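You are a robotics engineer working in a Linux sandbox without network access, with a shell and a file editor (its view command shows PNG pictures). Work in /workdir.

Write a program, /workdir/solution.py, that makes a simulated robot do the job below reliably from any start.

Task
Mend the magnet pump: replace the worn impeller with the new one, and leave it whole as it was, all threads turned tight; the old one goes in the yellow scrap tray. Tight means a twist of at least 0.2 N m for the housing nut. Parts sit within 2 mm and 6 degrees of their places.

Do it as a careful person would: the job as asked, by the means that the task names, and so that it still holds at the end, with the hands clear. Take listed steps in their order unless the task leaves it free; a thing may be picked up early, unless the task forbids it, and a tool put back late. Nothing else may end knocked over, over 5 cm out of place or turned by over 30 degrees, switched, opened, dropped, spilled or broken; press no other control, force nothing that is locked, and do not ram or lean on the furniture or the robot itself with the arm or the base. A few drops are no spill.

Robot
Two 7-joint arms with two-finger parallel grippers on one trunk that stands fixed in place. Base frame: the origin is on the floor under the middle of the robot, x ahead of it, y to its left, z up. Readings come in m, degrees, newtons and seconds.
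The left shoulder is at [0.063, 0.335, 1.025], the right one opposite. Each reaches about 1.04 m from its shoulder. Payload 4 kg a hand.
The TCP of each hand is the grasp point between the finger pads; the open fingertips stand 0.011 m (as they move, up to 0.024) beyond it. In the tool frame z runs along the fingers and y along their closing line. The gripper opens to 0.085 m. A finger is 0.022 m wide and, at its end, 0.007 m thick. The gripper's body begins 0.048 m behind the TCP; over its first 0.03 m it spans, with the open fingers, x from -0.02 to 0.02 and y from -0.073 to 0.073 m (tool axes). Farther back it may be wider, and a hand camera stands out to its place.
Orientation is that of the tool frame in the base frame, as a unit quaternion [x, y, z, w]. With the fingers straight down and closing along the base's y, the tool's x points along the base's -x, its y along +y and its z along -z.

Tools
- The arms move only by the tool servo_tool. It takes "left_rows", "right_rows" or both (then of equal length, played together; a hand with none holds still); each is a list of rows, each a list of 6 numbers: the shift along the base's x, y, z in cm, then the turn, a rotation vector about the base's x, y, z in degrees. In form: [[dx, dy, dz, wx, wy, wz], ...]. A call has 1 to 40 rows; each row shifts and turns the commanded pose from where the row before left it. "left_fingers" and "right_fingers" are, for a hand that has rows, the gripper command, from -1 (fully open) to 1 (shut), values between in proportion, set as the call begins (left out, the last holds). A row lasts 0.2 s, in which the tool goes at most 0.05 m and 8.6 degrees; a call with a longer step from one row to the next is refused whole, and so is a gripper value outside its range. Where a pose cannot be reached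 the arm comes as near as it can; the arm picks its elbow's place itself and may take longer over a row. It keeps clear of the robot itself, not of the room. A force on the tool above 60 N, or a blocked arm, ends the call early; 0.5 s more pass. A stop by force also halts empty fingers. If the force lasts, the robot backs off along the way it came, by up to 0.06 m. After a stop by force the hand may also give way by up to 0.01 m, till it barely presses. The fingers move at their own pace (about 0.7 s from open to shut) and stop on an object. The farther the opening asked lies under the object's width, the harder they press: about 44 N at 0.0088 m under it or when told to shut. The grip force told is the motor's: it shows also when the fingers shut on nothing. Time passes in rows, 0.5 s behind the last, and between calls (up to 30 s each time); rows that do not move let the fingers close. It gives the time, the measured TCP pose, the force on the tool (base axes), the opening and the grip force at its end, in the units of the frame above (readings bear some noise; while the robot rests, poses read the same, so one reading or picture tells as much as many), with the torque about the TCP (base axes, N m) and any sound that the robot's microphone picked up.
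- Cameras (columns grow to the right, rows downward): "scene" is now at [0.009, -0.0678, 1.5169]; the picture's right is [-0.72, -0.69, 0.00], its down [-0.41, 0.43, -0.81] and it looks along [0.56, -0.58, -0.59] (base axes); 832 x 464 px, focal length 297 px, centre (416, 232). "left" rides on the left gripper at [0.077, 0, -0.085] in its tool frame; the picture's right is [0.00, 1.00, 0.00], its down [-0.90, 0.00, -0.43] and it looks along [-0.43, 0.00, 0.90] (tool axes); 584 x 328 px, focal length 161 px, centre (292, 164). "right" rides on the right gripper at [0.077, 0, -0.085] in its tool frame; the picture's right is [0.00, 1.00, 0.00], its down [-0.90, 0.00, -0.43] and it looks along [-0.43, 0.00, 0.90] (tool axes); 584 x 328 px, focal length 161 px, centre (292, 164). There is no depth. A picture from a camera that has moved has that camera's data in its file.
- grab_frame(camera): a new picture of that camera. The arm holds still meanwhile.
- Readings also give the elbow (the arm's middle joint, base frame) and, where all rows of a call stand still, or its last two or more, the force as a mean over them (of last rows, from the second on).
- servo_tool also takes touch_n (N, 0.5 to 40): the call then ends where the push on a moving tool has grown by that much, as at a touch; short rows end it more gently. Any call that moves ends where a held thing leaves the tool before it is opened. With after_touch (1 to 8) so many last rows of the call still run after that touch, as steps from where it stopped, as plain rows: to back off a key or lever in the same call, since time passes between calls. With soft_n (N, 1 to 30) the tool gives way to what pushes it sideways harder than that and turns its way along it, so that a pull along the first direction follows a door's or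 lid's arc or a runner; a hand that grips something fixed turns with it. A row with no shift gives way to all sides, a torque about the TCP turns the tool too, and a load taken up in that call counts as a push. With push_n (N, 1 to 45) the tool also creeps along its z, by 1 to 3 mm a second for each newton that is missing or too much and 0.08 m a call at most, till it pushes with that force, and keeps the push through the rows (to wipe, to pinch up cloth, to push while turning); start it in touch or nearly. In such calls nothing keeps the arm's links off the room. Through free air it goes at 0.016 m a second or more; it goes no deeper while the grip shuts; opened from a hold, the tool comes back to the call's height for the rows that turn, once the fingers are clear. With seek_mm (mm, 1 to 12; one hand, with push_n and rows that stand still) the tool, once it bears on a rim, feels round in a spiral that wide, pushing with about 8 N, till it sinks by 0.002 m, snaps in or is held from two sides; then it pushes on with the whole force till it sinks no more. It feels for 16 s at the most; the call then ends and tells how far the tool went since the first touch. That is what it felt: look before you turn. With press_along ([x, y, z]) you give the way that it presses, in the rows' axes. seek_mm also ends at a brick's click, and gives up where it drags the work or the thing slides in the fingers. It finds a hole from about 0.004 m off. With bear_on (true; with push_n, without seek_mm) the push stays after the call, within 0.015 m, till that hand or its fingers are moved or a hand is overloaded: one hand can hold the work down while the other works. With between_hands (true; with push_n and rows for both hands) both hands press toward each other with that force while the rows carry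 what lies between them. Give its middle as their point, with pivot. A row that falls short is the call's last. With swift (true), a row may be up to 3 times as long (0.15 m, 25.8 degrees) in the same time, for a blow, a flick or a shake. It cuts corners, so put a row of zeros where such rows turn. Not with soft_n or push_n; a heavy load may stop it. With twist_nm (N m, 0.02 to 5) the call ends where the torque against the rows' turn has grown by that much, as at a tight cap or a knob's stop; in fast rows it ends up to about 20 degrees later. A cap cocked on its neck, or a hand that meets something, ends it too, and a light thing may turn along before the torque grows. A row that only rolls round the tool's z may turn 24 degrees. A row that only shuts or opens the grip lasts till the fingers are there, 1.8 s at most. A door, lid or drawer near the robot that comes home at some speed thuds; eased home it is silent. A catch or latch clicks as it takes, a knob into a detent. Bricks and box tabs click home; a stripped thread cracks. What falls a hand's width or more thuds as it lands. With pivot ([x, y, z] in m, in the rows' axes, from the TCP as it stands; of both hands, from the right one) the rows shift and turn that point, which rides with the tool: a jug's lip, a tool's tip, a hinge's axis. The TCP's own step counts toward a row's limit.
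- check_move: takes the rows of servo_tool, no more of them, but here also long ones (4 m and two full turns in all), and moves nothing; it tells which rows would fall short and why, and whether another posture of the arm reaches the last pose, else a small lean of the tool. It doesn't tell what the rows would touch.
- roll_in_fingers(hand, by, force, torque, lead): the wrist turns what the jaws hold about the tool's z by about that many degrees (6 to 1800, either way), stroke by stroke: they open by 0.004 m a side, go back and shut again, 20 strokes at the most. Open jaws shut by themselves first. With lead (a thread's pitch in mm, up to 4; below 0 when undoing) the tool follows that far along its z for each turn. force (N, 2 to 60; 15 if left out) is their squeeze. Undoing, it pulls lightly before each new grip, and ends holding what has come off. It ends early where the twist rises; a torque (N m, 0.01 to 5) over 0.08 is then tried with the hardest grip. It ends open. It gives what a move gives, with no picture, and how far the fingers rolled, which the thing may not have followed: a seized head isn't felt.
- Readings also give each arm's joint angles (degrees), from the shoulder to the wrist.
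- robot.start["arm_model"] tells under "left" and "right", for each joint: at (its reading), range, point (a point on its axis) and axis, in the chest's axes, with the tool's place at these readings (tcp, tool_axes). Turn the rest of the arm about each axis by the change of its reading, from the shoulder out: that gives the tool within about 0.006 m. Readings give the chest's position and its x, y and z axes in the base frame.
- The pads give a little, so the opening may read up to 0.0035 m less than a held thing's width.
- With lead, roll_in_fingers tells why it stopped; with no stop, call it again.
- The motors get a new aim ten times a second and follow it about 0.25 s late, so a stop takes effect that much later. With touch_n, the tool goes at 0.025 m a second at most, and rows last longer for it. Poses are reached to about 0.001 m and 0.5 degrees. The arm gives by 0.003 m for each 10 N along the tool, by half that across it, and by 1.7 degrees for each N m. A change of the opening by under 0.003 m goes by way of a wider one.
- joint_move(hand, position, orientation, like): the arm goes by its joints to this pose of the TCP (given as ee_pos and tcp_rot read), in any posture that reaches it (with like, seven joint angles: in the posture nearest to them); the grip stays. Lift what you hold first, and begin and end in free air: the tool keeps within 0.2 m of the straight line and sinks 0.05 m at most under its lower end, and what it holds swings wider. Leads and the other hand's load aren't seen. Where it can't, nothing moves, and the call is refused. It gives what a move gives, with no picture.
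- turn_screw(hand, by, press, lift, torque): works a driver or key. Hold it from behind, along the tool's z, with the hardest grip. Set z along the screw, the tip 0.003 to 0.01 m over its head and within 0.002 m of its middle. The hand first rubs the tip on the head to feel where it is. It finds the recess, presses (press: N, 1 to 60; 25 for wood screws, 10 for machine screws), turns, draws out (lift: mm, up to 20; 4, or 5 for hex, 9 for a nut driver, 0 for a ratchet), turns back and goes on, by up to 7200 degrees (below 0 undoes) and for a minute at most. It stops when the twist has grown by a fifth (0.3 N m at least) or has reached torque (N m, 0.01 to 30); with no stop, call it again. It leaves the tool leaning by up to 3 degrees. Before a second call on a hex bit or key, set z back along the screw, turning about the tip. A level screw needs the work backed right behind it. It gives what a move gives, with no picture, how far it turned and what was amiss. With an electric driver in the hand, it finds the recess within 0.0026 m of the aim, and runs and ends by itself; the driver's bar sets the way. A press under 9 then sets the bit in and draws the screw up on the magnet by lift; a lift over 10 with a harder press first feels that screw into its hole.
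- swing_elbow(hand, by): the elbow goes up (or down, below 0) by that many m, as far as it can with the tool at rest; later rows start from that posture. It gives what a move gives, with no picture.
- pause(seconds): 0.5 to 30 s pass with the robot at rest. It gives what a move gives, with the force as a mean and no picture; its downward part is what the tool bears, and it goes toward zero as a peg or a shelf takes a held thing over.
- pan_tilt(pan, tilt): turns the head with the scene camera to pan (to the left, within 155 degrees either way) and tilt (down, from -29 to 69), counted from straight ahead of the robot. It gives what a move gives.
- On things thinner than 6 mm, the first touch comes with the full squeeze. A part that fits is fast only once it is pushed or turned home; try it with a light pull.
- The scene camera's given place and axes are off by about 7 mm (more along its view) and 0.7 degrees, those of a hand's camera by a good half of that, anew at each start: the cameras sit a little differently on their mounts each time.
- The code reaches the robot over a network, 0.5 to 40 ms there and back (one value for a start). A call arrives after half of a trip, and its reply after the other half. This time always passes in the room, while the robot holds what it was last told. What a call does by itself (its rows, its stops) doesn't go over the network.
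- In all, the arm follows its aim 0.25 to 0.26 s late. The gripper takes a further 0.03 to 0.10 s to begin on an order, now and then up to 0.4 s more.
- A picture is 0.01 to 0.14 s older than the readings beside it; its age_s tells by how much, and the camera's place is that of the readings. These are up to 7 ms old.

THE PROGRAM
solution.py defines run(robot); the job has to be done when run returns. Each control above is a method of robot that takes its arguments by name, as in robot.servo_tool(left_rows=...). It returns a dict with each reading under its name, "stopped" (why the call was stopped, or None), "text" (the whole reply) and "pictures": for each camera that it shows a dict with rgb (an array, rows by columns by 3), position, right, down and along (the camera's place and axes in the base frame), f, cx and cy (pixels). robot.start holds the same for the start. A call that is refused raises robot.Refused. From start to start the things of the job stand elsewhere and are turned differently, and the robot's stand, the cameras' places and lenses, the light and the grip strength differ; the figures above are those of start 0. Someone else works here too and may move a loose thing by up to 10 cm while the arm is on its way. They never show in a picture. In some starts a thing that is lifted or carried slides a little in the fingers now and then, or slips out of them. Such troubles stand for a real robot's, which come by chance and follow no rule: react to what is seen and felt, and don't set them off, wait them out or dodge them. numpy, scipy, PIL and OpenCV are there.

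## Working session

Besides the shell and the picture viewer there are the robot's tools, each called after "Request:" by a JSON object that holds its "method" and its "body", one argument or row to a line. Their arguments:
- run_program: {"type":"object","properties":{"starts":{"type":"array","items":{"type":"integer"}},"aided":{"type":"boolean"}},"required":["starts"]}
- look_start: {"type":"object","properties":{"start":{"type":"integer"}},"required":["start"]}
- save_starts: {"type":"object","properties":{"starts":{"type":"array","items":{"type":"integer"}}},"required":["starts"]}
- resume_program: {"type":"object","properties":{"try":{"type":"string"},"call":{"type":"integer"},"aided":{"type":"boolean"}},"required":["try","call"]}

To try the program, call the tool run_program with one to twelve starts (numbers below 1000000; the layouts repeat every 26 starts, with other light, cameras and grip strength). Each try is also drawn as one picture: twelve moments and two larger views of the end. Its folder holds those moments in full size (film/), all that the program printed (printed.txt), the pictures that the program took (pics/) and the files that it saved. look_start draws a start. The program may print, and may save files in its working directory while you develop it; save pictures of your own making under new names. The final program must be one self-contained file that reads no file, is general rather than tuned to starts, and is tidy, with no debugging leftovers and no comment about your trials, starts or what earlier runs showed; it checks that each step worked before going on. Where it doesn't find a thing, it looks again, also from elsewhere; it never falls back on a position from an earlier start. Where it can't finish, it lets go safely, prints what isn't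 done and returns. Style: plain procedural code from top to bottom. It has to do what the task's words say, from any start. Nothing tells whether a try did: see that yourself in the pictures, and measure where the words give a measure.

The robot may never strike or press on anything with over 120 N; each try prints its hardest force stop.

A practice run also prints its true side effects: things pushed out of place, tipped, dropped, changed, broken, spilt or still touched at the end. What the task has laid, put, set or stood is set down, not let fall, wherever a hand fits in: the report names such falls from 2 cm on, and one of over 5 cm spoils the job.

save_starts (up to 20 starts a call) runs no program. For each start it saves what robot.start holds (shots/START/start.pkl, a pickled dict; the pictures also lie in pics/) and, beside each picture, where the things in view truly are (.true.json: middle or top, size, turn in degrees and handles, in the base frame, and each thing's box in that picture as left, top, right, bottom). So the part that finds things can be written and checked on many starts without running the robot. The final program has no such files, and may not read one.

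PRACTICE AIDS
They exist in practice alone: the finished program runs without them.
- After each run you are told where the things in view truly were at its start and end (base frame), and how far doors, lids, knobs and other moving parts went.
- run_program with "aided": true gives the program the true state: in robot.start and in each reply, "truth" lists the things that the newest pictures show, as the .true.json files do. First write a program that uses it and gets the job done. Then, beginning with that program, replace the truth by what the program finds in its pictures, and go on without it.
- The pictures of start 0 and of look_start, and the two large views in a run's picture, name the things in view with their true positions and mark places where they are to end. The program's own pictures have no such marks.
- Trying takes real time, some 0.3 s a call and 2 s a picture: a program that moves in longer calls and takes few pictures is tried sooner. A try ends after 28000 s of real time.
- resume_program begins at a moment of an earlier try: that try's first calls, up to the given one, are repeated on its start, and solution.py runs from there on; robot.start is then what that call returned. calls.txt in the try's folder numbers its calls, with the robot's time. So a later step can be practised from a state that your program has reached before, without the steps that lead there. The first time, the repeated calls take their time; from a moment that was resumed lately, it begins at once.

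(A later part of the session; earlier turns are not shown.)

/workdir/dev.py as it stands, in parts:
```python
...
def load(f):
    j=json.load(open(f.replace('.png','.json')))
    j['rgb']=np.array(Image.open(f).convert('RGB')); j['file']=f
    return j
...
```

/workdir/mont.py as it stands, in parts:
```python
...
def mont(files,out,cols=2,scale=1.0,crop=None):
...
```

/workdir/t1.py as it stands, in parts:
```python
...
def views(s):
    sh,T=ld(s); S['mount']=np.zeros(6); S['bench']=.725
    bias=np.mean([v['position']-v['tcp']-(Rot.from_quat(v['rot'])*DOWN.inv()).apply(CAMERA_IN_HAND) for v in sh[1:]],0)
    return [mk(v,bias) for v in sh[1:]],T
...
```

Request:
{"method": "run_program", "body": {
  "starts": [3,5,8,10,12,14,15,16,17,18,19,21],
  "aided": true
}}

```text
start 3: the program ran to its end; ended at 105 s after 77 calls; force stops 0; side effects: none; picture: runs/016_start3/film.png
truly, at the start (base frame, m): new impeller middle [0.714, -0.003, 0.747], turned 51.0 degrees; pump housing middle [0.702, -0.16, 0.813], turned -90.0 degrees; housing nut middle [0.76, -0.16, 0.805], turned -90.0 degrees; housing nut middle [0.693, -0.113, 0.805], turned -90.0 degrees; housing nut middle [0.693, -0.207, 0.805], turned -90.0 degrees; yellow scrap tray top [0.75, -0.35, 0.729], turned -90.0 degrees; crown ring middle [0.575, 0.2, 0.734], turned -90.0 degrees; tailing jaw middle [0.67, 0.205, 0.739], turned -90.0 degrees; line feeder middle [0.59, 0.307, 0.759], turned -90.0 degrees; drive shaft middle [0.59, 0.38, 0.799], turned -90.0 degrees; winch drum middle [0.805, 0.195, 0.765], turned -90.0 degrees; winch parts block middle [0.59, 0.39, 0.748], turned -90.0 degrees
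truly, at the end (base frame, m): new impeller middle [0.637, -0.393, 0.748], turned -42.0 degrees; pump housing middle [0.702, -0.16, 0.813], turned -90.0 degrees; housing nut middle [0.76, -0.16, 0.805], turned -90.0 degrees; housing nut middle [0.693, -0.113, 0.805], turned -90.0 degrees; housing nut middle [0.693, -0.207, 0.805], turned -90.0 degrees; yellow scrap tray top [0.75, -0.35, 0.729], turned -90.0 degrees; scrap tray middle [0.75, -0.35, 0.74], turned -90.0 degrees; leaflet middle [0.946, -0.285, 0.858], turned -92.0 degrees; drive shaft middle [0.59, 0.38, 0.799], turned -90.0 degrees; line feeder middle [0.59, 0.307, 0.759], turned -90.0 degrees; gear pin middle [0.59, 0.43, 0.742], turned -90.0 degrees; winch parts block middle [0.59, 0.39, 0.748], turned -90.0 degrees
Not finished: RuntimeError('the arm met something on its way')
t 104.9 calls 77

start 5: the program ran to its end; ended at 197 s after 172 calls; force stops 0; side effects: none; picture: runs/016_start5/film.png
truly, at the start (base frame, m): new impeller middle [0.532, -0.323, 0.747], turned -113.0 degrees; pump housing middle [0.702, -0.16, 0.813], turned -90.0 degrees; housing nut middle [0.76, -0.16, 0.805], turned -90.0 degrees; housing nut middle [0.693, -0.113, 0.805], turned -90.0 degrees; housing nut middle [0.693, -0.207, 0.805], turned -90.0 degrees; yellow scrap tray top [0.75, -0.35, 0.729], turned -90.0 degrees; crown ring middle [0.575, 0.2, 0.734], turned -90.0 degrees; tailing jaw middle [0.67, 0.205, 0.739], turned -90.0 degrees; scrap tray middle [0.75, -0.35, 0.74], turned -90.0 degrees; line feeder middle [0.59, 0.307, 0.759], turned -90.0 degrees; drive shaft middle [0.59, 0.38, 0.799], turned -90.0 degrees; winch drum middle [0.805, 0.195, 0.765], turned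 -90.0 degrees
truly, at the end (base frame, m): new impeller middle [0.686, 0.014, 0.747], turned -74.0 degrees; pump housing middle [0.702, -0.16, 0.813], turned -90.0 degrees; housing nut middle [0.76, -0.16, 0.805], turned -90.0 degrees; housing nut middle [0.693, -0.113, 0.805], turned -90.0 degrees; housing nut middle [0.693, -0.207, 0.805], turned -90.0 degrees; yellow scrap tray top [0.75, -0.35, 0.729], turned -90.0 degrees; tailing jaw middle [0.67, 0.205, 0.739], turned -90.0 degrees; winch drum middle [0.805, 0.195, 0.765], turned -90.0 degrees; crown ring middle [0.575, 0.2, 0.734], turned -90.0 degrees; line feeder middle [0.59, 0.307, 0.759], turned -90.0 degrees; drive shaft middle [0.59, 0.38, 0.799], turned -90.0 degrees; winch parts block middle [0.59, 0.39, 0.748], turned -90.0 degrees; scrap tray middle [0.75, -0.35, 0.74], turned -90.0 degrees; leaflet middle [1.064, -0.17, 0.858], turned -90.0 degrees
Not finished: RuntimeError('the arm met something on its way')
t 197.4 calls 172

start 8: the program ran to its end; ended at 107 s after 70 calls; force stops 0; side effects: none; picture: runs/016_start8/film.png
truly, at the start (base frame, m): new impeller middle [0.608, -0.4, 0.747], turned 77.0 degrees; pump housing middle [0.702, -0.16, 0.813], turned -90.0 degrees; housing nut middle [0.76, -0.16, 0.805], turned -90.0 degrees; housing nut middle [0.693, -0.113, 0.805], turned -90.0 degrees; housing nut middle [0.693, -0.207, 0.805], turned -90.0 degrees; yellow scrap tray top [0.75, -0.35, 0.729], turned -90.0 degrees; crown ring middle [0.575, 0.2, 0.734], turned -90.0 degrees; line feeder middle [0.59, 0.307, 0.759], turned -90.0 degrees
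truly, at the end (base frame, m): new impeller middle [0.686, 0.075, 0.748], turned 133.0 degrees; pump housing middle [0.702, -0.16, 0.813], turned -90.0 degrees; housing nut middle [0.76, -0.16, 0.805], turned -90.0 degrees; housing nut middle [0.693, -0.113, 0.805], turned -90.0 degrees; housing nut middle [0.693, -0.207, 0.805], turned -90.0 degrees; yellow scrap tray top [0.75, -0.35, 0.729], turned -90.0 degrees; drive shaft middle [0.59, 0.38, 0.799], turned -90.0 degrees; scrap tray middle [0.75, -0.35, 0.74], turned -90.0 degrees; line feeder middle [0.59, 0.307, 0.759], turned -90.0 degrees; winch parts block middle [0.59, 0.39, 0.748], turned -90.0 degrees
Not finished: RuntimeError('the new impeller is out of reach')
t 106.6 calls 70

start 10: the program ran to its end; ended at 213 s after 181 calls; force stops 0; side effects: none; picture: runs/016_start10/film.png
truly, at the start (base frame, m): new impeller middle [0.681, -0.056, 0.747], turned -50.0 degrees; pump housing middle [0.702, -0.16, 0.813], turned -90.0 degrees; housing nut middle [0.76, -0.16, 0.805], turned -90.0 degrees; housing nut middle [0.693, -0.113, 0.805], turned -90.0 degrees; housing nut middle [0.693, -0.207, 0.805], turned -90.0 degrees; yellow scrap tray top [0.741, -0.306, 0.729], turned -14.0 degrees; crown ring middle [0.575, 0.2, 0.734], turned -90.0 degrees; line feeder middle [0.59, 0.307, 0.759], turned -90.0 degrees; tailing jaw middle [0.67, 0.205, 0.739], turned -90.0 degrees; drive shaft middle [0.59, 0.38, 0.799], turned -90.0 degrees
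truly, at the end (base frame, m): new impeller middle [0.631, 0.074, 0.747], turned -40.0 degrees; pump housing middle [0.702, -0.16, 0.813], turned -90.0 degrees; housing nut middle [0.693, -0.113, 0.805], turned -90.0 degrees; housing nut middle [0.693, -0.207, 0.805], turned -90.0 degrees; yellow scrap tray top [0.741, -0.306, 0.729], turned -14.0 degrees; tailing jaw middle [0.67, 0.205, 0.739], turned -90.0 degrees; crown ring middle [0.575, 0.2, 0.734], turned -90.0 degrees; winch drum middle [0.805, 0.195, 0.765], turned -90.0 degrees; line feeder middle [0.59, 0.307, 0.759], turned -90.0 degrees; drive shaft middle [0.59, 0.38, 0.799], turned -90.0 degrees; winch parts block middle [0.59, 0.39, 0.748], turned -90.0 degrees; scrap tray middle [0.741, -0.306, 0.74], turned -14.0 degrees; leaflet middle [0.987, -0.178, 0.858], turned -99.0 degrees
The pump is mended.
t 212.7 calls 181

start 12: the program ran to its end; ended at 106 s after 65 calls; force stops 0; side effects: none; picture: runs/016_start12/film.png
truly, at the start (base frame, m): new impeller middle [0.613, -0.527, 0.747], turned -110.0 degrees; pump housing middle [0.702, -0.26, 0.813], turned -90.0 degrees; housing nut middle [0.76, -0.26, 0.805], turned -90.0 degrees; housing nut middle [0.693, -0.213, 0.805], turned -90.0 degrees; housing nut middle [0.693, -0.307, 0.805], turned -90.0 degrees; yellow scrap tray top [0.75, -0.45, 0.729], turned -90.0 degrees; crown ring middle [0.575, 0.1, 0.734], turned -90.0 degrees; line feeder middle [0.59, 0.207, 0.759], turned -90.0 degrees; tailing jaw middle [0.67, 0.105, 0.739], turned -90.0 degrees; drive shaft middle [0.59, 0.28, 0.799], turned -90.0 degrees
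truly, at the end (base frame, m): new impeller middle [0.742, -0.065, 0.748], turned -29.0 degrees; pump housing middle [0.702, -0.26, 0.813], turned -90.0 degrees; housing nut middle [0.76, -0.26, 0.805], turned -90.0 degrees; housing nut middle [0.693, -0.213, 0.805], turned -90.0 degrees; housing nut middle [0.693, -0.307, 0.805], turned -90.0 degrees; yellow scrap tray top [0.75, -0.45, 0.729], turned -90.0 degrees; scrap tray middle [0.75, -0.45, 0.74], turned -90.0 degrees; drive shaft middle [0.59, 0.28, 0.799], turned -90.0 degrees; winch parts block middle [0.59, 0.29, 0.748], turned -90.0 degrees; line feeder middle [0.59, 0.207, 0.759], turned -90.0 degrees
Not finished: RuntimeError('the new impeller is out of reach')
t 105.5 calls 65

start 14: the program ran to its end; ended at 207 s after 168 calls; force stops 0; side effects: none; picture: runs/016_start14/film.png
truly, at the start (base frame, m): new impeller middle [0.698, 0.003, 0.747], turned -75.0 degrees; pump housing middle [0.702, -0.16, 0.813], turned -90.0 degrees; housing nut middle [0.76, -0.16, 0.805], turned -90.0 degrees; housing nut middle [0.693, -0.113, 0.805], turned -90.0 degrees; housing nut middle [0.693, -0.207, 0.805], turned -90.0 degrees; yellow scrap tray top [0.713, -0.325, 0.729], turned -4.0 degrees; crown ring middle [0.575, 0.2, 0.734], turned -90.0 degrees; scrap tray middle [0.713, -0.325, 0.74], turned -4.0 degrees; line feeder middle [0.59, 0.307, 0.759], turned -90.0 degrees; tailing jaw middle [0.67, 0.205, 0.739], turned -90.0 degrees
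truly, at the end (base frame, m): new impeller middle [0.647, -0.023, 0.747], turned -2.0 degrees; pump housing middle [0.702, -0.16, 0.813], turned -90.0 degrees; housing nut middle [0.76, -0.16, 0.805], turned -90.0 degrees; housing nut middle [0.693, -0.113, 0.805], turned -90.0 degrees; housing nut middle [0.693, -0.207, 0.805], turned -90.0 degrees; yellow scrap tray top [0.713, -0.325, 0.729], turned -4.0 degrees; tailing jaw middle [0.67, 0.205, 0.739], turned -90.0 degrees; crown ring middle [0.575, 0.2, 0.734], turned -90.0 degrees; winch drum middle [0.805, 0.195, 0.765], turned -90.0 degrees; scrap tray middle [0.713, -0.325, 0.74], turned -4.0 degrees; line feeder middle [0.59, 0.307, 0.759], turned -90.0 degrees; drive shaft middle [0.59, 0.38, 0.799], turned -90.0 degrees; leaflet middle [1.042, -0.152, 0.858], turned -86.0 degrees; winch parts block middle [0.59, 0.39, 0.748], turned -90.0 degrees; gear pin middle [0.59, 0.43, 0.742], turned -90.0 degrees
The pump is mended.
t 207.2 calls 168

start 15: the program ran to its end; ended at 194 s after 163 calls; force stops 0; side effects: none; picture: runs/016_start15/film.png
truly, at the start (base frame, m): new impeller middle [0.624, -0.331, 0.747], turned -170.0 degrees; pump housing middle [0.702, -0.16, 0.813], turned -90.0 degrees; housing nut middle [0.76, -0.16, 0.805], turned -90.0 degrees; housing nut middle [0.693, -0.113, 0.805], turned -90.0 degrees; housing nut middle [0.693, -0.207, 0.805], turned -90.0 degrees; yellow scrap tray top [0.761, -0.318, 0.729], turned -107.0 degrees; crown ring middle [0.575, 0.2, 0.734], turned -90.0 degrees; tailing jaw middle [0.67, 0.205, 0.739], turned -90.0 degrees; line feeder middle [0.59, 0.307, 0.759], turned -90.0 degrees; winch drum middle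 [0.805, 0.195, 0.765], turned -90.0 degrees; drive shaft middle [0.59, 0.38, 0.799], turned -90.0 degrees
truly, at the end (base frame, m): new impeller middle [0.672, 0.017, 0.747], turned -139.0 degrees; pump housing middle [0.702, -0.16, 0.813], turned -90.0 degrees; housing nut middle [0.76, -0.16, 0.805], turned -90.0 degrees; housing nut middle [0.693, -0.113, 0.805], turned -90.0 degrees; housing nut middle [0.693, -0.207, 0.805], turned -90.0 degrees; yellow scrap tray top [0.761, -0.318, 0.729], turned -107.0 degrees; tailing jaw middle [0.67, 0.205, 0.739], turned -90.0 degrees; crown ring middle [0.575, 0.2, 0.734], turned -90.0 degrees; winch drum middle [0.805, 0.195, 0.765], turned -90.0 degrees; line feeder middle [0.59, 0.307, 0.759], turned -90.0 degrees; scrap tray middle [0.761, -0.318, 0.74], turned -107.0 degrees; drive shaft middle [0.59, 0.38, 0.799], turned -90.0 degrees; winch parts block middle [0.59, 0.39, 0.748], turned -90.0 degrees; leaflet middle [0.987, -0.275, 0.858], turned -87.0 degrees; gear pin middle [0.59, 0.43, 0.742], turned -90.0 degrees
The pump is mended.
t 193.6 calls 163

start 16: the program ran to its end; ended at 94 s after 62 calls; force stops 0; side effects: none; picture: runs/016_start16/film.png
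truly, at the start (base frame, m): new impeller middle [0.568, -0.232, 0.747], turned -78.0 degrees; pump housing middle [0.702, -0.21, 0.813], turned -90.0 degrees; housing nut middle [0.76, -0.21, 0.805], turned -90.0 degrees; housing nut middle [0.693, -0.163, 0.805], turned -90.0 degrees; housing nut middle [0.693, -0.257, 0.805], turned -90.0 degrees; yellow scrap tray top [0.63, -0.447, 0.729], turned -24.0 degrees; scrap tray middle [0.63, -0.447, 0.74], turned -24.0 degrees
truly, at the end (base frame, m): new impeller middle [0.568, -0.232, 0.747], turned -78.0 degrees; pump housing middle [0.702, -0.21, 0.813], turned -90.0 degrees; housing nut middle [0.76, -0.21, 0.805], turned -90.0 degrees; housing nut middle [0.693, -0.163, 0.805], turned -90.0 degrees; housing nut middle [0.693, -0.257, 0.805], turned -90.0 degrees; yellow scrap tray top [0.63, -0.447, 0.729], turned -24.0 degrees; drive shaft middle [0.59, 0.33, 0.799], turned -90.0 degrees; line feeder middle [0.59, 0.257, 0.759], turned -90.0 degrees; crown ring middle [0.575, 0.15, 0.734], turned -90.0 degrees; winch parts block middle [0.59, 0.34, 0.748], turned -90.0 degrees; tailing jaw middle [0.67, 0.155, 0.739], turned -90.0 degrees; gear pin middle [0.59, 0.38, 0.742], turned -90.0 degrees; winch drum middle [0.805, 0.145, 0.765], turned -90.0 degrees; roller cage middle [0.705, 0.525, 0.736], turned -90.0 degrees
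Not finished: RuntimeError('the new impeller could not be picked up')
t 93.9 calls 62

start 17: the program ran to its end; ended at 207 s after 180 calls; force stops 0; side effects: none; picture: runs/016_start17/film.png
truly, at the start (base frame, m): new impeller middle [0.622, -0.361, 0.747], turned 24.0 degrees; pump housing middle [0.702, -0.16, 0.813], turned -90.0 degrees; housing nut middle [0.76, -0.16, 0.805], turned -90.0 degrees; housing nut middle [0.693, -0.113, 0.805], turned -90.0 degrees; housing nut middle [0.693, -0.207, 0.805], turned -90.0 degrees; yellow scrap tray top [0.75, -0.35, 0.729], turned -90.0 degrees; crown ring middle [0.575, 0.2, 0.734], turned -90.0 degrees; scrap tray middle [0.75, -0.35, 0.74], turned -90.0 degrees; tailing jaw middle [0.67, 0.205, 0.739], turned -90.0 degrees; line feeder middle [0.59, 0.307, 0.759], turned -90.0 degrees; drive shaft middle [0.59, 0.38, 0.799], turned -90.0 degrees
truly, at the end (base frame, m): new impeller middle [0.673, 0.017, 0.747], turned 55.0 degrees; pump housing middle [0.702, -0.16, 0.813], turned -90.0 degrees; housing nut middle [0.76, -0.16, 0.805], turned -90.0 degrees; housing nut middle [0.693, -0.113, 0.805], turned -90.0 degrees; housing nut middle [0.693, -0.207, 0.805], turned -90.0 degrees; yellow scrap tray top [0.75, -0.35, 0.729], turned -90.0 degrees; tailing jaw middle [0.67, 0.205, 0.739], turned -90.0 degrees; crown ring middle [0.575, 0.2, 0.734], turned -90.0 degrees; winch drum middle [0.805, 0.195, 0.765], turned -90.0 degrees; line feeder middle [0.59, 0.307, 0.759], turned -90.0 degrees; leaflet middle [0.976, -0.154, 0.858], turned -92.0 degrees; drive shaft middle [0.59, 0.38, 0.799], turned -90.0 degrees; winch parts block middle [0.59, 0.39, 0.748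], turned -90.0 degrees; scrap tray middle [0.75, -0.35, 0.74], turned -90.0 degrees; gear pin middle [0.59, 0.43, 0.742], turned -90.0 degrees
The pump is mended.
t 207.4 calls 180

start 18: the program ran to its end; ended at 123 s after 80 calls; force stops 0; side effects: none; picture: runs/016_start18/film.png
truly, at the start (base frame, m): new impeller middle [0.587, -0.235, 0.747], turned 27.0 degrees; pump housing middle [0.702, -0.16, 0.813], turned -90.0 degrees; housing nut middle [0.76, -0.16, 0.805], turned -90.0 degrees; housing nut middle [0.693, -0.113, 0.805], turned -90.0 degrees; housing nut middle [0.693, -0.207, 0.805], turned -90.0 degrees; yellow scrap tray top [0.646, -0.382, 0.729], turned -112.0 degrees; scrap tray middle [0.646, -0.382, 0.74], turned -112.0 degrees; crown ring middle [0.575, 0.2, 0.734], turned -90.0 degrees; line feeder middle [0.59, 0.307, 0.759], turned -90.0 degrees; drive shaft middle [0.59, 0.38, 0.799], turned -90.0 degrees; tailing jaw middle [0.67, 0.205, 0.739], turned -90.0 degrees
truly, at the end (base frame, m): new impeller middle [0.587, -0.235, 0.747], turned 27.0 degrees; pump housing middle [0.702, -0.16, 0.813], turned -90.0 degrees; housing nut middle [0.76, -0.16, 0.805], turned -90.0 degrees; housing nut middle [0.693, -0.207, 0.805], turned -90.0 degrees; yellow scrap tray top [0.646, -0.382, 0.729], turned -112.0 degrees; drive shaft middle [0.59, 0.38, 0.799], turned -90.0 degrees; line feeder middle [0.59, 0.307, 0.759], turned -95.0 degrees; crown ring middle [0.575, 0.2, 0.734], turned -90.0 degrees; winch parts block middle [0.59, 0.39, 0.748], turned -90.0 degrees; tailing jaw middle [0.67, 0.205, 0.739], turned -90.0 degrees; winch drum middle [0.805, 0.195, 0.765], turned -90.0 degrees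; roller cage middle [0.705, 0.575, 0.736], turned -90.0 degrees
Not finished: RuntimeError('the new impeller could not be picked up')
t 123.5 calls 80

start 19: the program ran to its end; ended at 192 s after 166 calls; force stops 0; side effects: none; picture: runs/016_start19/film.png
truly, at the start (base frame, m): new impeller middle [0.568, -0.286, 0.747], turned -93.0 degrees; pump housing middle [0.702, -0.26, 0.813], turned -90.0 degrees; housing nut middle [0.76, -0.26, 0.805], turned -90.0 degrees; housing nut middle [0.693, -0.213, 0.805], turned -90.0 degrees; housing nut middle [0.693, -0.307, 0.805], turned -90.0 degrees; yellow scrap tray top [0.622, -0.51, 0.729], turned -87.0 degrees; crown ring middle [0.575, 0.1, 0.734], turned -90.0 degrees; tailing jaw middle [0.67, 0.105, 0.739], turned -90.0 degrees; line feeder middle [0.59, 0.207, 0.759], turned -90.0 degrees; drive shaft middle [0.59, 0.28, 0.799], turned -90.0 degrees; scrap tray middle [0.622, -0.51, 0.74], turned -87.0 degrees; winch drum middle [0.805, 0.095, 0.765], turned -90.0 degrees; winch parts block middle [0.59, 0.29, 0.748], turned -90.0 degrees
truly, at the end (base frame, m): new impeller middle [0.713, -0.062, 0.747], turned -77.0 degrees; pump housing middle [0.702, -0.26, 0.813], turned -90.0 degrees; housing nut middle [0.76, -0.26, 0.805], turned -90.0 degrees; housing nut middle [0.693, -0.213, 0.805], turned -90.0 degrees; housing nut middle [0.693, -0.307, 0.805], turned -90.0 degrees; yellow scrap tray top [0.622, -0.51, 0.729], turned -87.0 degrees; tailing jaw middle [0.67, 0.105, 0.739], turned -90.0 degrees; winch drum middle [0.805, 0.095, 0.765], turned -90.0 degrees; crown ring middle [0.575, 0.1, 0.734], turned -90.0 degrees; line feeder middle [0.59,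 0.207, 0.759], turned -90.0 degrees; drive shaft middle [0.59, 0.28, 0.799], turned -90.0 degrees; winch parts block middle [0.59, 0.29, 0.748], turned -90.0 degrees; leaflet middle [1.067, -0.258, 0.858], turned -93.0 degrees; gear pin middle [0.59, 0.33, 0.742], turned -90.0 degrees
The pump is mended.
t 192.2 calls 166

start 21: the program ran to its end; ended at 196 s after 157 calls; force stops 0; side effects: none; picture: runs/016_start21/film.png
truly, at the start (base frame, m): new impeller middle [0.701, -0.003, 0.747], turned 178.0 degrees; pump housing middle [0.702, -0.16, 0.813], turned -90.0 degrees; housing nut middle [0.76, -0.16, 0.805], turned -90.0 degrees; housing nut middle [0.693, -0.113, 0.805], turned -90.0 degrees; housing nut middle [0.693, -0.207, 0.805], turned -90.0 degrees; yellow scrap tray top [0.654, -0.317, 0.729], turned 173.0 degrees; crown ring middle [0.575, 0.2, 0.734], turned -90.0 degrees; scrap tray middle [0.654, -0.317, 0.74], turned 173.0 degrees; line feeder middle [0.59, 0.307, 0.759], turned -90.0 degrees; tailing jaw middle [0.67, 0.205, 0.739], turned -90.0 degrees
truly, at the end (base frame, m): new impeller middle [0.644, -0.023, 0.747], turned -120.0 degrees; pump housing middle [0.702, -0.16, 0.813], turned -90.0 degrees; housing nut middle [0.76, -0.16, 0.805], turned -90.0 degrees; housing nut middle [0.693, -0.113, 0.805], turned -90.0 degrees; housing nut middle [0.693, -0.207, 0.805], turned -90.0 degrees; yellow scrap tray top [0.654, -0.317, 0.729], turned 173.0 degrees; tailing jaw middle [0.67, 0.205, 0.739], turned -90.0 degrees; crown ring middle [0.575, 0.2, 0.734], turned -90.0 degrees; winch drum middle [0.805, 0.195, 0.765], turned -90.0 degrees; scrap tray middle [0.654, -0.317, 0.74], turned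 173.0 degrees; line feeder middle [0.59, 0.307, 0.759], turned -90.0 degrees; leaflet middle [0.96, -0.225, 0.858], turned -86.0 degrees; drive shaft middle [0.59, 0.38, 0.799], turned -90.0 degrees; winch parts block middle [0.59, 0.39, 0.748], turned -90.0 degrees
The pump is mended.
t 195.7 calls 157
```

```bash
cd /workdir; for s in 3 5 8 12 16 18; do echo == $s; grep -v 'grip new' runs/016_start$s/log.txt | sed 's/  */ /g' | grep -B5 FAIL | cut -c1-330; done; grep -c -E 'SEARCH|DROP' runs/016_*/log.txt
```

```text
== 3
[70 99] . 4 [0. 0. 0. 0. 0. 0.] {'fingers': 1.0} @ [ 636. -358. 777.6 0.3 -0.1 177.3] F [-0.17, -0.12, 0.14] M -0.010 w 0.052 
[72 100] . 1 [ 0. 0. 30. 0. 0. 0.] @ [ 636. -358.8 808.2 0.3 -0.1 177.3] F [0.0, -0.2, -0.5] M -0.030 w 0.045 
[72 100] DROP t: 100.0 left_ee_pos: [0.3996, 0.3989, 1.1206] left_tcp_rot: [-0.001, 1.0, 0.0, 0.0] left_contact_force: [0.2, -0.1, -0.8] left_ft_torque: [0.01, 0.01, -0.01] left_gripper_width: 0.0851 left_gripper_force: 0.1 left_joint angles: [-69.7, 15.1, -74.6, 86.7, 14.5, 89.2, 175.4] left_elbow: [0.0843, 0.4302, 1.4343] righ
[73 100] TRUTH drop [('new i', [0.637, -0.397, 0.753], 85), ('scrap', [0.75, -0.35, 0.74], 0)]
[74 101] . 14 [-27.5 53.7 116.5 -10. -13.5 -59.4] @ [ 636.3 -358.4 857.4 0.2 -0.5 177.1] F [-1.6, -0.1, 1.3] M 0.010 w 0.000 STOP stopped in row 3 (right hand): the held thing left the tool; the commanded pose is now the measured one
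[74 101] FAIL RuntimeError('the arm met something on its way')
== 5
[165 189] . 12 [ 73.8 202.2 100.3 -0.1 -0.1 17.7] @ [ 710.4 -159.5 908.8 -0.1 0.1 194.4] F [0.22, 0.32, -0.69] M 0.020 w 0.050 
[167 193] . 11 [ -38.1 177.9 -117.9 -0.1 -0.3 15.3] @ [673.1 18.5 792.8 0.2 -0.7 209.9] F [-0.9, 0.6, 5.1] M 0.000 w 0.000 heard: thud
[167 193] DROP t: 192.6 left_ee_pos: [0.399, 0.3997, 1.1207] left_tcp_rot: [0.0, 1.0, -0.001, 0.001] left_contact_force: [-0.3, -0.1, -0.6] left_ft_torque: [0.0, 0.03, -0.03] left_gripper_width: 0.0855 left_gripper_force: 0.2 left_joint angles: [-70.2, 15.3, -75.2, 86.7, 14.7, 89.3, 175.3] left_elbow: [0.0846, 0.4314, 1.4324] ri
[168 193] TRUTH drop [('new i', [0.686, 0.014, 0.747], 0), ('scrap', [0.75, -0.35, 0.74], 0)]
[169 194] . 15 [-51.6 30.2 132.2 -0.5 -16. -59.7] @ [666.9 13.7 796.1 -0.8 0.7 209.9] F [-2.0, -2.1, -4.8] M 0.000 w 0.000 STOP stopped in row 3 (right hand): the held thing left the tool; the commanded pose is now the measured one
[169 194] FAIL RuntimeError('the arm met something on its way')
== 8
[60 96] . 10 [ -0.9 270.9 0.2 -0.2 -0.3 0.2] @ [522.1 0.7 982.7 -0.1 0.1 180.2] F [0.5, 0.71, 0.43] M -0.020 w 0.000 
[62 98] . 7 [157.9 -0.7 -3. 0.1 -15.1 -0.2] @ [679.3 1.2 976.4 0.2 -15.3 179.8] F [0.9, -0.1, 0.4] M -0.020 w 0.000 
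[64 100] . 10 [ 0.7 -271.2 3.3 -0.3 0.3 0.2] @ [ 679.3 -271.6 981.9 -0.2 -15.1 180.1] F [0.11, -0.49, -0.35] M -0.010 w 0.000 
[66 103] . 10 [ 0.7 -278.4 -2.2 0.2 0.1 -0.1] @ [ 679.6 -550.3 979.3 -0. -14.9 179.9] F [-0.1, -0.4, 0.9] M -0.010 w 0.000 
[67 103] part_in new impeller 0.716 [0.7975 0.5145 0.7247 0. 0. 0. ] 0.939 [[248.2422 251.5566 254.7344]]
[67 103] FAIL RuntimeError('the new impeller is out of reach')
== 12
[55 95] . 10 [ 0.4 269.2 1. 0.1 0. -0.2] @ [520.9 0.4 980.1 -0.1 -0. 180.2] F [-0.13, 0.58, 0.19] M -0.020 w 0.000 
[57 96] . 7 [159.1 -0.4 -0.1 0.1 -15. -0.2] @ [679.7 0.2 979.7 -0. -14.9 179.7] F [-0.1, -0.1, 0.3] M 0.010 w 0.000 
[59 99] . 10 [ 0.3 -270.2 0.3 -0. -0.1 0.3] @ [ 679.3 -269.7 981.1 0. -14.9 180.3] F [-0.28, -0.66, -0.15] M 0.030 w 0.000 
[61 102] . 11 [ 0.7 -280.3 -1.1 0. -0.1 -0.3] @ [ 680.7 -550.6 979.4 -0. -14.9 179.8] F [0.1, -0.2, -0.7] M 0.010 w 0.000 
[62 102] part_in new impeller 0.638 [0.7981 0.4263 0.725 0. 0. 0. ] 0.947 [[254.9067 254.9902 254.8818]]
[62 102] FAIL RuntimeError('the new impeller is out of reach')
== 16
[57 89] part_in new impeller 0.474 [0.5898 0.2694 0.7254 0. 0. 0. ] 0.573 [[104.8721 97.9541 94.7988]]
[57 89] SEARCH new impeller [0.5905 0.2696 0.7254]
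[58 91] . 8 [-37.3 -40.5 104.3 -0.6 0.4 -0. ] @ [548.1 226.8 926.6 11.2 -10.3 228.6] F [0.0, -0.06, -0.06] M -0.010 w 0.066 
[59 91] part_in new impeller 0.508 [0.576 0.1619 0.7254 0. 0. 0. ] 0.689 [[110.7188 182.6875 251.2656]]
[59 91] part_in new impeller 0.475 [0.5906 0.2694 0.7254 0. 0. 0. ] 0.840 [[254.6387 254.2363 250.7119]]
[59 91] FAIL RuntimeError('the new impeller could not be picked up')
== 18
[75 118] part_in new impeller 0.553 [0.5899 0.319 0.7252 0. 0. 0. ] 0.573 [[120.4941 123.127 136.1934]]
[75 118] SEARCH new impeller [0.5892 0.3181 0.7252]
[76 120] . 9 [-33.8 -43.6 102.8 -5.8 5. 14.8] @ [550.8 272.9 925.7 12.2 -9.7 230.7] F [-0.25, -0.15, 0.02] M 0.020 w 0.066 
[77 120] part_in new impeller 0.554 [0.5754 0.2099 0.7252 0. 0. 0. ] 0.896 [[127.9609 194.6035 243.8188]]
[77 120] part_in new impeller 0.468 [0.5898 0.3194 0.7252 0. 0. 0. ] 0.560 [[239.2979 242.084 245.5708]]
[77 120] FAIL RuntimeError('the new impeller could not be picked up')
runs/016_start10/log.txt:0
runs/016_start12/log.txt:2
runs/016_start14/log.txt:0
runs/016_start15/log.txt:0
runs/016_start16/log.txt:8
runs/016_start17/log.txt:0
runs/016_start18/log.txt:7
runs/016_start19/log.txt:0
runs/016_start21/log.txt:0
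runs/016_start3/log.txt:1
runs/016_start5/log.txt:1
runs/016_start8/log.txt:2
```

```bash
cd /workdir && for s in 8 12; do echo == $s; grep -v 'grip new' runs/016_start$s/log.txt | sed 's/  */ /g' | grep -B4 -A7 DROP | cut -c1-200; done; for s in 16 18; do echo == $s; grep -v '     \. ' runs/016_start$s/log.txt | sed 's/  */ /g' | head -9 | cut -c1-200; done; echo; for s in 3 5 8 12; do echo == $s; grep 'grip new' runs/016_start$s/log.txt | sed 's/  */ /g; s/np.float64//; s/array//g; s/.*\(\[[0-9]* [0-9]*\]\).*->/\1/' | cut -c1-170; done
```

```text
== 8
[38 61] . 4 [0. 0. 0. 0. 0. 0.] {'fingers': 1.0} @ [ 607.9 -399.8 777.2 0.1 -0.6 172.8] F [0.03, -0.44, -0.22] M 0.000 w 0.052 
[40 62] . 1 [ 0. 0. 30. 0. 0. 0.] @ [ 607.1 -400.7 806.8 0.1 -0.6 172.8] F [0.4, -0.3, -1.5] M -0.040 w 0.052 
[42 65] . 13 [103. 240.7 100.4 0. 0. 21.9] @ [ 709.8 -159.8 906.8 0. -0.3 194.7] F [0.04, 0.89, -1.03] M -0.020 w 0.052 
[44 68] . 11 [ -37.7 177.7 -117.6 0.2 -0.1 14.9] @ [671.1 19. 788.2 0.8 -0.3 209.7] F [0.4, -0.1, 0.3] M -0.010 w 0.000 STOP stopped in row 11 (right hand): the held thing left the tool; the commanded
[44 68] DROP t: 67.6 left_ee_pos: [0.3991, 0.4021, 1.1213] left_tcp_rot: [0.0, 1.0, 0.0, 0.0] left_contact_force: [-0.2, -0.1, 0.7] left_ft_torque: [-0.05, 0.01, -0.01] left_gripper_width: 0.0855 left
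[45 68] TRUTH drop [('new i', [0.686, 0.075, 0.748], 75), ('scrap', [0.75, -0.35, 0.74], 0)]
[46 71] . 15 [-52.1 30.6 136.5 -1.3 -16.1 -59.4] @ [620. 49.2 925. -7.5 -12.7 149.9] F [0.17, 0.09, -0.19] M -0.030 w 0.000 
[47 71] TRUTH drop [('new i', [0.686, 0.075, 0.748], 75)]
[48 76] . 19 [ 50.6 -89.8 -0.3 9.1 4.8 119.6] @ [670.7 -40.7 925.2 15.2 0. 269.4] F [0.3, 1.1, -0.2] M 0.000 w 0.000 
[49 76] TRUTH drop [('new i', [0.686, 0.075, 0.748], 75), ('scrap', [0.75, -0.35, 0.74], 0)]
[49 76] SEARCH new impeller [0.6708 0.0194 0.7247]
[50 78] . 11 [-51.9 30.3 -0.5 -1. -1.2 -59.7] @ [619. -10.1 925.2 7.4 -13. 210.1] F [-0.2, -0.1, 0.5] M -0.010 w 0.000 
== 12
[33 59] . 4 [0. 0. 0. 0. 0. 0.] {'fingers': 1.0} @ [ 613.6 -527.5 779. -0.1 0.1 100.7] F [-0.35, 0.31, 1.27] M -0.020 w 0.052 
[35 59] . 1 [ 0. 0. 30. 0. 0. 0.] @ [ 613. -528.4 807.2 -0.1 0.1 100.7] F [-0.6, -0.6, -0.5] M 0.010 w 0.052 
[37 63] . 17 [ 97.4 268.5 101.8 0. -0. 85.4] @ [ 711.7 -259.2 909.5 0.2 0.2 185.8] F [0.34, 0.22, -0.68] M 0.030 w 0.052 
[39 67] . 11 [ 0.4 197.3 -118.5 -0.3 -0.4 16.5] @ [711.3 -62.1 789.1 -0.2 -0.4 202.6] F [-1.5, 0.2, 0.3] M 0.000 w 0.000 STOP stopped in row 11 (right hand): the held thing left the tool; the commande
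[39 67] DROP t: 66.7 left_ee_pos: [0.4, 0.3993, 1.1208] left_tcp_rot: [0.0, 1.0, 0.0, 0.0] left_contact_force: [0.1, -0.1, 0.4] left_ft_torque: [-0.01, 0.0, -0.04] left_gripper_width: 0.0854 left_grip
[40 67] TRUTH drop [('new i', [0.742, -0.065, 0.748], 75), ('scrap', [0.75, -0.45, 0.74], 0)]
[41 70] . 15 [-47.3 36.4 135.9 -2.3 -16.2 -59.6] @ [664. -25.3 925.9 -9.2 -12. 142.3] F [-0.06, 0.36, 0.2] M -0.010 w 0.000 
[42 70] TRUTH drop [('new i', [0.742, -0.065, 0.748], 75)]
[43 74] . 19 [ 39.5 -96.5 -0.9 9.3 4.1 119.7] @ [ 703. -121.5 924. 14.5 -2.1 262.1] F [0.1, -0.6, 0.7] M 0.010 w 0.000 
[44 74] TRUTH drop [('new i', [0.742, -0.065, 0.748], 75), ('scrap', [0.75, -0.45, 0.74], 0)]
[44 74] SEARCH new impeller [ 0.7115 -0.0623 0.725 ]
[45 77] . 11 [-47. 36.4 1. -0.5 -1.2 -59.7] @ [655.9 -86. 925.3 6.1 -14.1 202.5] F [-0.09, -0.11, -0.16] M 0.000 w 0.000 
== 16
[27 49] pump [ 0.7102 -0.2099 0.7854 0. 0. 0.0092] 0.843 [ 1.3235 0.4884 -1.1008 2.4036 -3.8735 6.2786]
[27 49] tray 0.668 [ 0.628 -0.446 0.7294 0. 0. 156. ]
[27 49] part_in new impeller 0.510 [0.5897 0.2724 0.7254 0. 0. 0. ] 0.658 [[122.6895 120.1001 119.0586] [115.9932 114.2422 107.9219]]
[27 49] spare [0.5897 0.2724 0.7254 0. 0. 0. ] tray [ 0.628 -0.446 0.7294 0. 0. 156. ]
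[29 56] part_in new impeller 0.493 [0.5901 0.2694 0.7254 0. 0. 0. ] 0.640 [[119.2656 111.3594 106.9121]]
[29 56] SEARCH new impeller [0.5897 0.2724 0.7254]
[31 59] part_in new impeller 0.495 [0.5765 0.1623 0.7254 0. 0. 0. ] 0.707 [[ 91.9297 159.1533 235.8955]]
[31 59] part_in new impeller 0.449 [0.5915 0.2696 0.7254 0. 0. 0. ] 0.627 [[233.3213 231.2891 232.7246]]
[33 61] part_in new impeller 0.440 [0.59 0.2694 0.7254 0. 0. 0. ] 0.587 [[116.0137 107.7324 104.2871]]
== 18
[27 46] pump [ 0.7099 -0.1603 0.7852 0. 0. -0.0285] 0.808 [-1.4802 1.165 3.6011 -1.0334 1.8499 2.2817]
[27 46] tray 0.694 [ 0.644 -0.382 0.7292 0. 0. 66. ]
[27 46] part_in new impeller 0.533 [0.5896 0.3221 0.7252 0. 0. 0. ] 0.632 [[ 99.2383 107.5566 104.7305] [131.8906 128.0615 126.6328]]
[27 46] spare [0.5896 0.3221 0.7252 0. 0. 0. ] tray [ 0.644 -0.382 0.7292 0. 0. 66. ]
[29 54] part_in new impeller 0.539 [0.5897 0.3194 0.7252 0. 0. 0. ] 0.507 [[118.9219 122.4668 134.9219]]
[29 54] SEARCH new impeller [0.5896 0.3221 0.7252]
[31 56] part_in new impeller 0.572 [0.5754 0.2105 0.7252 0. 0. 0. ] 0.688 [[131.042 195.8359 245.1602]]
[31 56] part_in new impeller 0.484 [0.5901 0.3194 0.7252 0. 0. 0. ] 0.573 [[243.9336 246.6113 246.7227]]
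[33 59] part_in new impeller 0.560 [0.59 0.3183 0.7252 0. 0. 0. ] 0.493 [[115.334 117.2441 129.0098]]

== 3
[35 59] [ 4.0265 0.2428 -52.9622 -0.2163 -5.2591 123.1267] 0.810 true (([ 2.1, 0.2, -30.5]), 'tilt', 0, 'yaw', (-96.9), 'lean', ([ 3.4, -2.2]))
[37 61] [ 4.2664 0.181 -52.9984 -0.2993 -5.4275 123.1267] 0.810 true (([ 1.9, 0.3, -30.2]), 'tilt', 0, 'yaw', (-96.9), 'lean', ([ 3.4, -2.2]))
[39 65] [ 1.2059 0.1414 -50.492 0.075 -4.6501 123.1267] 0.710 true (([ 1.5, -0.3, -30.1]), 'tilt', 0, 'yaw', (-96.6), 'lean', ([ 1.3, -3.8]))
[41 68] [ -1.4586 0.0336 -49.1891 0.0585 -2.7881 123.1267] 0.738 true (([ 1.9, 0.3, -30.6]), 'tilt', 0, 'yaw', (-96.8), 'lean', ([-0.3, -4. ]))
[52 80] [ 0.2971 -0.0973 -51.9825 -0.5517 -0.809 122.3583] 0.794 true (([ 1.2, -0.3, -30.6]), 'tilt', 0, 'yaw', (-156.6), 'lean', ([-0.1, -0.3]))
[54 81] [ 0.1307 -0.1136 -51.9834 -0.8823 -0.6412 122.3583] 0.853 true (([ 1.1, -0.1, -30.8]), 'tilt', 0, 'yaw', (-156.5), 'lean', ([-0.2, -0.1]))
[56 84] [ 0.1669 -0.0481 -51.545 -0.2455 -1.2397 122.3583] 0.697 true (([ 1.2, -0.6, -30.2]), 'tilt', 0, 'yaw', (-157.4), 'lean', ([-0.2, -0.3]))
[58 87] [ 0.0448 -0.253 -51.8562 -0.0148 -0.7106 122.3583] 0.836 true (([ 0.5, -0.4, -30.4]), 'tilt', 0, 'yaw', (-157.3), 'lean', ([-0.5, 0. ]))
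[71 99] [ 0.3461 0.1599 -52.4042 0.4291 -0.8881 -177.2503] 0.836 true (([ 1.1, 0.2, -30.6]), 'tilt', 0, 'yaw', (-157.3), 'lean', ([ 0.3, -0.1]))
== 5
[35 60] [ 0.1719 0.2396 -52.6883 -0.0112 -1.4746 178.9687] 0.803 true (([ -0.1, 0.2, -31.5]), 'tilt', 0, 'yaw', (156.0), 'lean', ([ 0.1, -0.5]))
[37 61] [ 0.0329 0.0883 -52.6113 0.2031 -1.4956 178.9687] 0.800 true (([ 0.2, -0. , -31.1]), 'tilt', 0, 'yaw', (155.9), 'lean', ([ 0.1, -0.5]))
[39 64] [ -0.1836 0.2333 -52.7314 0.1382 -1.3076 178.9687] 0.785 true (([ 0.4, -0.1, -31.1]), 'tilt', 0, 'yaw', (155.4), 'lean', ([-0.1, -0.2]))
[41 67] [ 0.1757 0.3164 -52.7016 0.1225 -1.5111 178.9687] 0.785 true (([ 0.7, -0.2, -31.1]), 'tilt', 0, 'yaw', (159.2), 'lean', ([ 0.4, -0.2]))
[57 82] [ -1.0327 0.1667 -51.5635 -0.1191 -0.5877 150.2036] 0.800 true (([ -1.2, 0.6, -29.8]), 'tilt', 0, 'yaw', (159.2), 'lean', ([-0.1, 0.3]))
[59 83] [ -1.6204 0.5219 -51.6592 0.0821 0.0025 150.2036] 0.851 true (([ -0.8, -0.1, -30.1]), 'tilt', 0, 'yaw', (159.3), 'lean', ([-0.1, 0.4]))
[61 86] [ -1.5386 0.195 -51.4694 -0.413 -0.6429 150.2036] 0.766 true (([ -1.2, 0.4, -30.2]), 'tilt', 0, 'yaw', (163.3), 'lean', ([0.1, 0.2]))
[63 89] [ -1.657 0.0678 -51.564 -0.0034 -0.5903 150.2036] 0.846 true (([ -1.3, 0.2, -30. ]), 'tilt', 0, 'yaw', (163.2), 'lean', ([0.1, 0.1]))
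[79 103] [ 0.0924 0.2731 -52.3614 0.1313 -0.83 -176.5633] 0.815 true (([ 0.6, -0.2, -31. ]), 'tilt', 0, 'yaw', (164.4), 'lean', ([ 0.1, -0. ]))
[81 104] [ -0.0255 0.3298 -52.31 0.1116 -0.832 -176.5633] 0.862 true (([ 0.9, -0.2, -31.1]), 'tilt', 0, 'yaw', (164.4), 'lean', ([0.1, 0.1]))
[83 107] [ -0.1835 -0.0822 -52.071 -0.5706 -0.6155 -176.5633] 0.697 true (([ 1.1, 0.3, -30.8]), 'tilt', 0, 'yaw', (164.3), 'lean', ([-0.1, -0.2]))
[87 113] [ -0.0157 0.2665 -52.0099 -0.2349 -0.921 -176.5633] 0.800 true (([ 0.4, -0.3, -30.9]), 'tilt', 0, 'yaw', (163.7), 'lean', ([0.2, 0.1]))
[103 128] [ -1.0954 0.0815 -52.6226 0.1275 -0.5802 -178.8541] 0.923 true (([ -0.6, 0.4, -31.3]), 'tilt', 0, 'yaw', (164.1), 'lean', ([0.1, 0.3]))
[105 129] [ -0.9158 0.2404 -52.3689 0.1317 -0.5566 -178.8541] 0.833 true (([ 0.1, 0.3, -31.5]), 'tilt', 0, 'yaw', (164.1), 'lean', ([0.1, 0.3]))
[107 131] [ -0.2551 -0.1112 -49.7111 0.2749 -5.29 -178.8541] 0.424 true (([ -0.5, -0.4, -38.6]), 'tilt', 0, 'yaw', (164.4), 'lean', ([-0. , 0.2]))
[109 134] [ -1.4526 0.2116 -59.4914 0.3107 -0.0512 -178.8541] 0.853 true (([ -0.7, 0.1, -38.6]), 'tilt', 0, 'yaw', (165.2), 'lean', ([0.2, 0.2]))
[125 148] [ 0.4369 0.069 -52.0229 0.0299 -0.9553 -176.7923] 0.809 true (([ 0.8, 0.4, -30.7]), 'tilt', 0, 'yaw', (165.2), 'lean', ([-0. , -0.1]))
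[127 148] [ 0.252 -0.0508 -51.7115 -0.0751 -1.153 -176.7923] 0.773 true (([ 0.6, 0.6, -30.9]), 'tilt', 0, 'yaw', (165.2), 'lean', ([-0. , -0.1]))
[129 151] [ -0.3001 0.2568 -51.2455 -0.2745 -1.1601 -176.7923] 0.738 true (([ 0.1, 0. , -30.3]), 'tilt', 0, 'yaw', (164.7), 'lean', ([-0. , 0.3]))
[131 155] [ 0.1812 0.0937 -51.5264 -0.5968 -1.243 -176.7923] 0.800 true (([ 1. , -0.3, -30.8]), 'tilt', 0, 'yaw', (165.2), 'lean', ([ 0.3, -0.5]))
[144 168] [ -0.1419 -0.071 -53.1413 -0.4701 -0.7736 150.2036] 0.781 true (([ 0.1, -0.4, -31.5]), 'tilt', 0, 'yaw', (165.2), 'lean', ([-0.1, -0. ]))
[146 169] [ -0.3145 0.088 -52.7733 -0.3039 -0.6807 150.2036] 0.766 true (([ -0.1, 0.5, -31.8]), 'tilt', 0, 'yaw', (165.2), 'lean', ([-0.1, 0.1]))
[148 172] [ -1.0782 0.274 -52.3838 -0.0609 -0.3797 150.2036] 0.750 true (([ 0. , -0. , -31.3]), 'tilt', 0, 'yaw', (164.6), 'lean', ([ 0.1, -0.1]))
[150 175] [ -0.5722 0.211 -56.5607 -0.0394 -0.7057 150.2036] 0.818 true (([ -0.4, -0.1, -35.3]), 'tilt', 1, 'yaw', (165.2), 'lean', ([-0.1, -0.1]))
[162 186] [ 0.4469 -0.1259 -53.0479 -0.1236 -0.8498 -176.9068] 0.815 true (([ 1.2, -0.2, -31.9]), 'tilt', 0, 'yaw', (165.1), 'lean', ([-0.2, -0.1]))
[164 186] [ 0.4106 -0.0628 -53.0743 -0.2408 -0.8402 -176.9068] 0.785 true (([ 0.6, -0. , -31.6]), 'tilt', 0, 'yaw', (165.1), 'lean', ([-0.1, 0. ]))
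[166 189] [ -0.016 0.0031 -52.7862 -0.7086 -0.6402 -176.9068] 0.803 true (([ 1.4, 0.1, -31.8]), 'tilt', 0, 'yaw', (164.6), 'lean', ([-0.1, 0.1]))
== 8
[39 61] [ 0.339 0.0562 -51.6837 0.503 -1.6422 -172.7759] 0.824 true (([ 0.2, 0.3, -30.2]), 'tilt', 0, 'yaw', (-6.8), 'lean', ([ 0.1, -0.6]))
[41 62] [ -0.0408 -0.0968 -51.4822 0.2804 -1.4476 -172.7759] 0.701 true (([ 0.4, 0.4, -29.8]), 'tilt', 0, 'yaw', (-6.8), 'lean', ([ 0.1, -0.6]))
[43 65] [ -0.5497 -0.4507 -51.4109 -0.4002 -0.9678 -172.7759] 0.731 true (([ 0. , 0.2, -29.8]), 'tilt', 0, 'yaw', (-6.7), 'lean', ([ 0. , -0.3]))
== 12
[34 59] [ 0.1211 -0.0691 -53.9852 0.2011 -0.1585 -100.7117] 0.700 true (([ -0.3, 0.6, -32. ]), 'tilt', 0, 'yaw', (-120.7), 'lean', ([-0.1, 0.1]))
[36 59] [ -0.2798 -0.0926 -53.5592 0.2738 -0.0279 -100.7117] 0.710 true (([ 0.4, -0.1, -32.2]), 'tilt', 0, 'yaw', (-120.7), 'lean', ([-0.1, 0.1]))
[38 63] [ -0.3754 0.0547 -53.4108 -0.3369 -1.1061 -100.7117] 0.841 true (([ 0.6, -0.1, -31.5]), 'tilt', 0, 'yaw', (-119.8), 'lean', ([0.2, 0.2]))
```

```bash
cd /workdir && cat > rv.py <<'E'
import pickle, glob, numpy as np
from PIL import Image
def runviews(run, ns):
    V, st = pickle.load(open(f'runs/{run}/views.pkl','rb'))
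    F = sorted(glob.glob(f'runs/{run}/pics/*right.png'), key=lambda f:int(f.split('/')[-1].split('_')[0]))
    F = F[len(F)-len(V):]
    for v,f in zip(V,F):
        v['file']=f; v['u8']=np.array(Image.open(f).convert('RGB')); v['rgb']=v['u8'].astype(np.float32)
        ns['S']['mount']=v['mount']
        v['free']=ns['unhidden'](v,ns['gripper_boxes'](v['width']))
    ns['S']['bench']=V[-1]['bench']; ns['S']['mount']=V[-1]['mount']
    return V
def lib():
    ns={'log':lambda *a:None}
    exec(''.join(open(f'src/{n}.py').read() for n in ('a_vision','b_space','c_motion','d_job')),ns)
    return ns
E
python3 - <<'E'
import sys; sys.path.insert(0,'/workdir')
from rv import *; from mont import mont
L=lib(); ims=[]
for s,calls in ((3,(71,73)),(8,(43,45,47,49)),(12,(40,42,44)),(5,(168,)),(16,(6,8,12)),(18,(8,12))):
    for v in runviews(f'016_start{s}',L):
        if v['call'] in calls or v['call']-1 in calls and s>15: ims.append(v['file'])
mont(ims,'pics/a.png',4,0.75)
E
```

```text
(no output)
```

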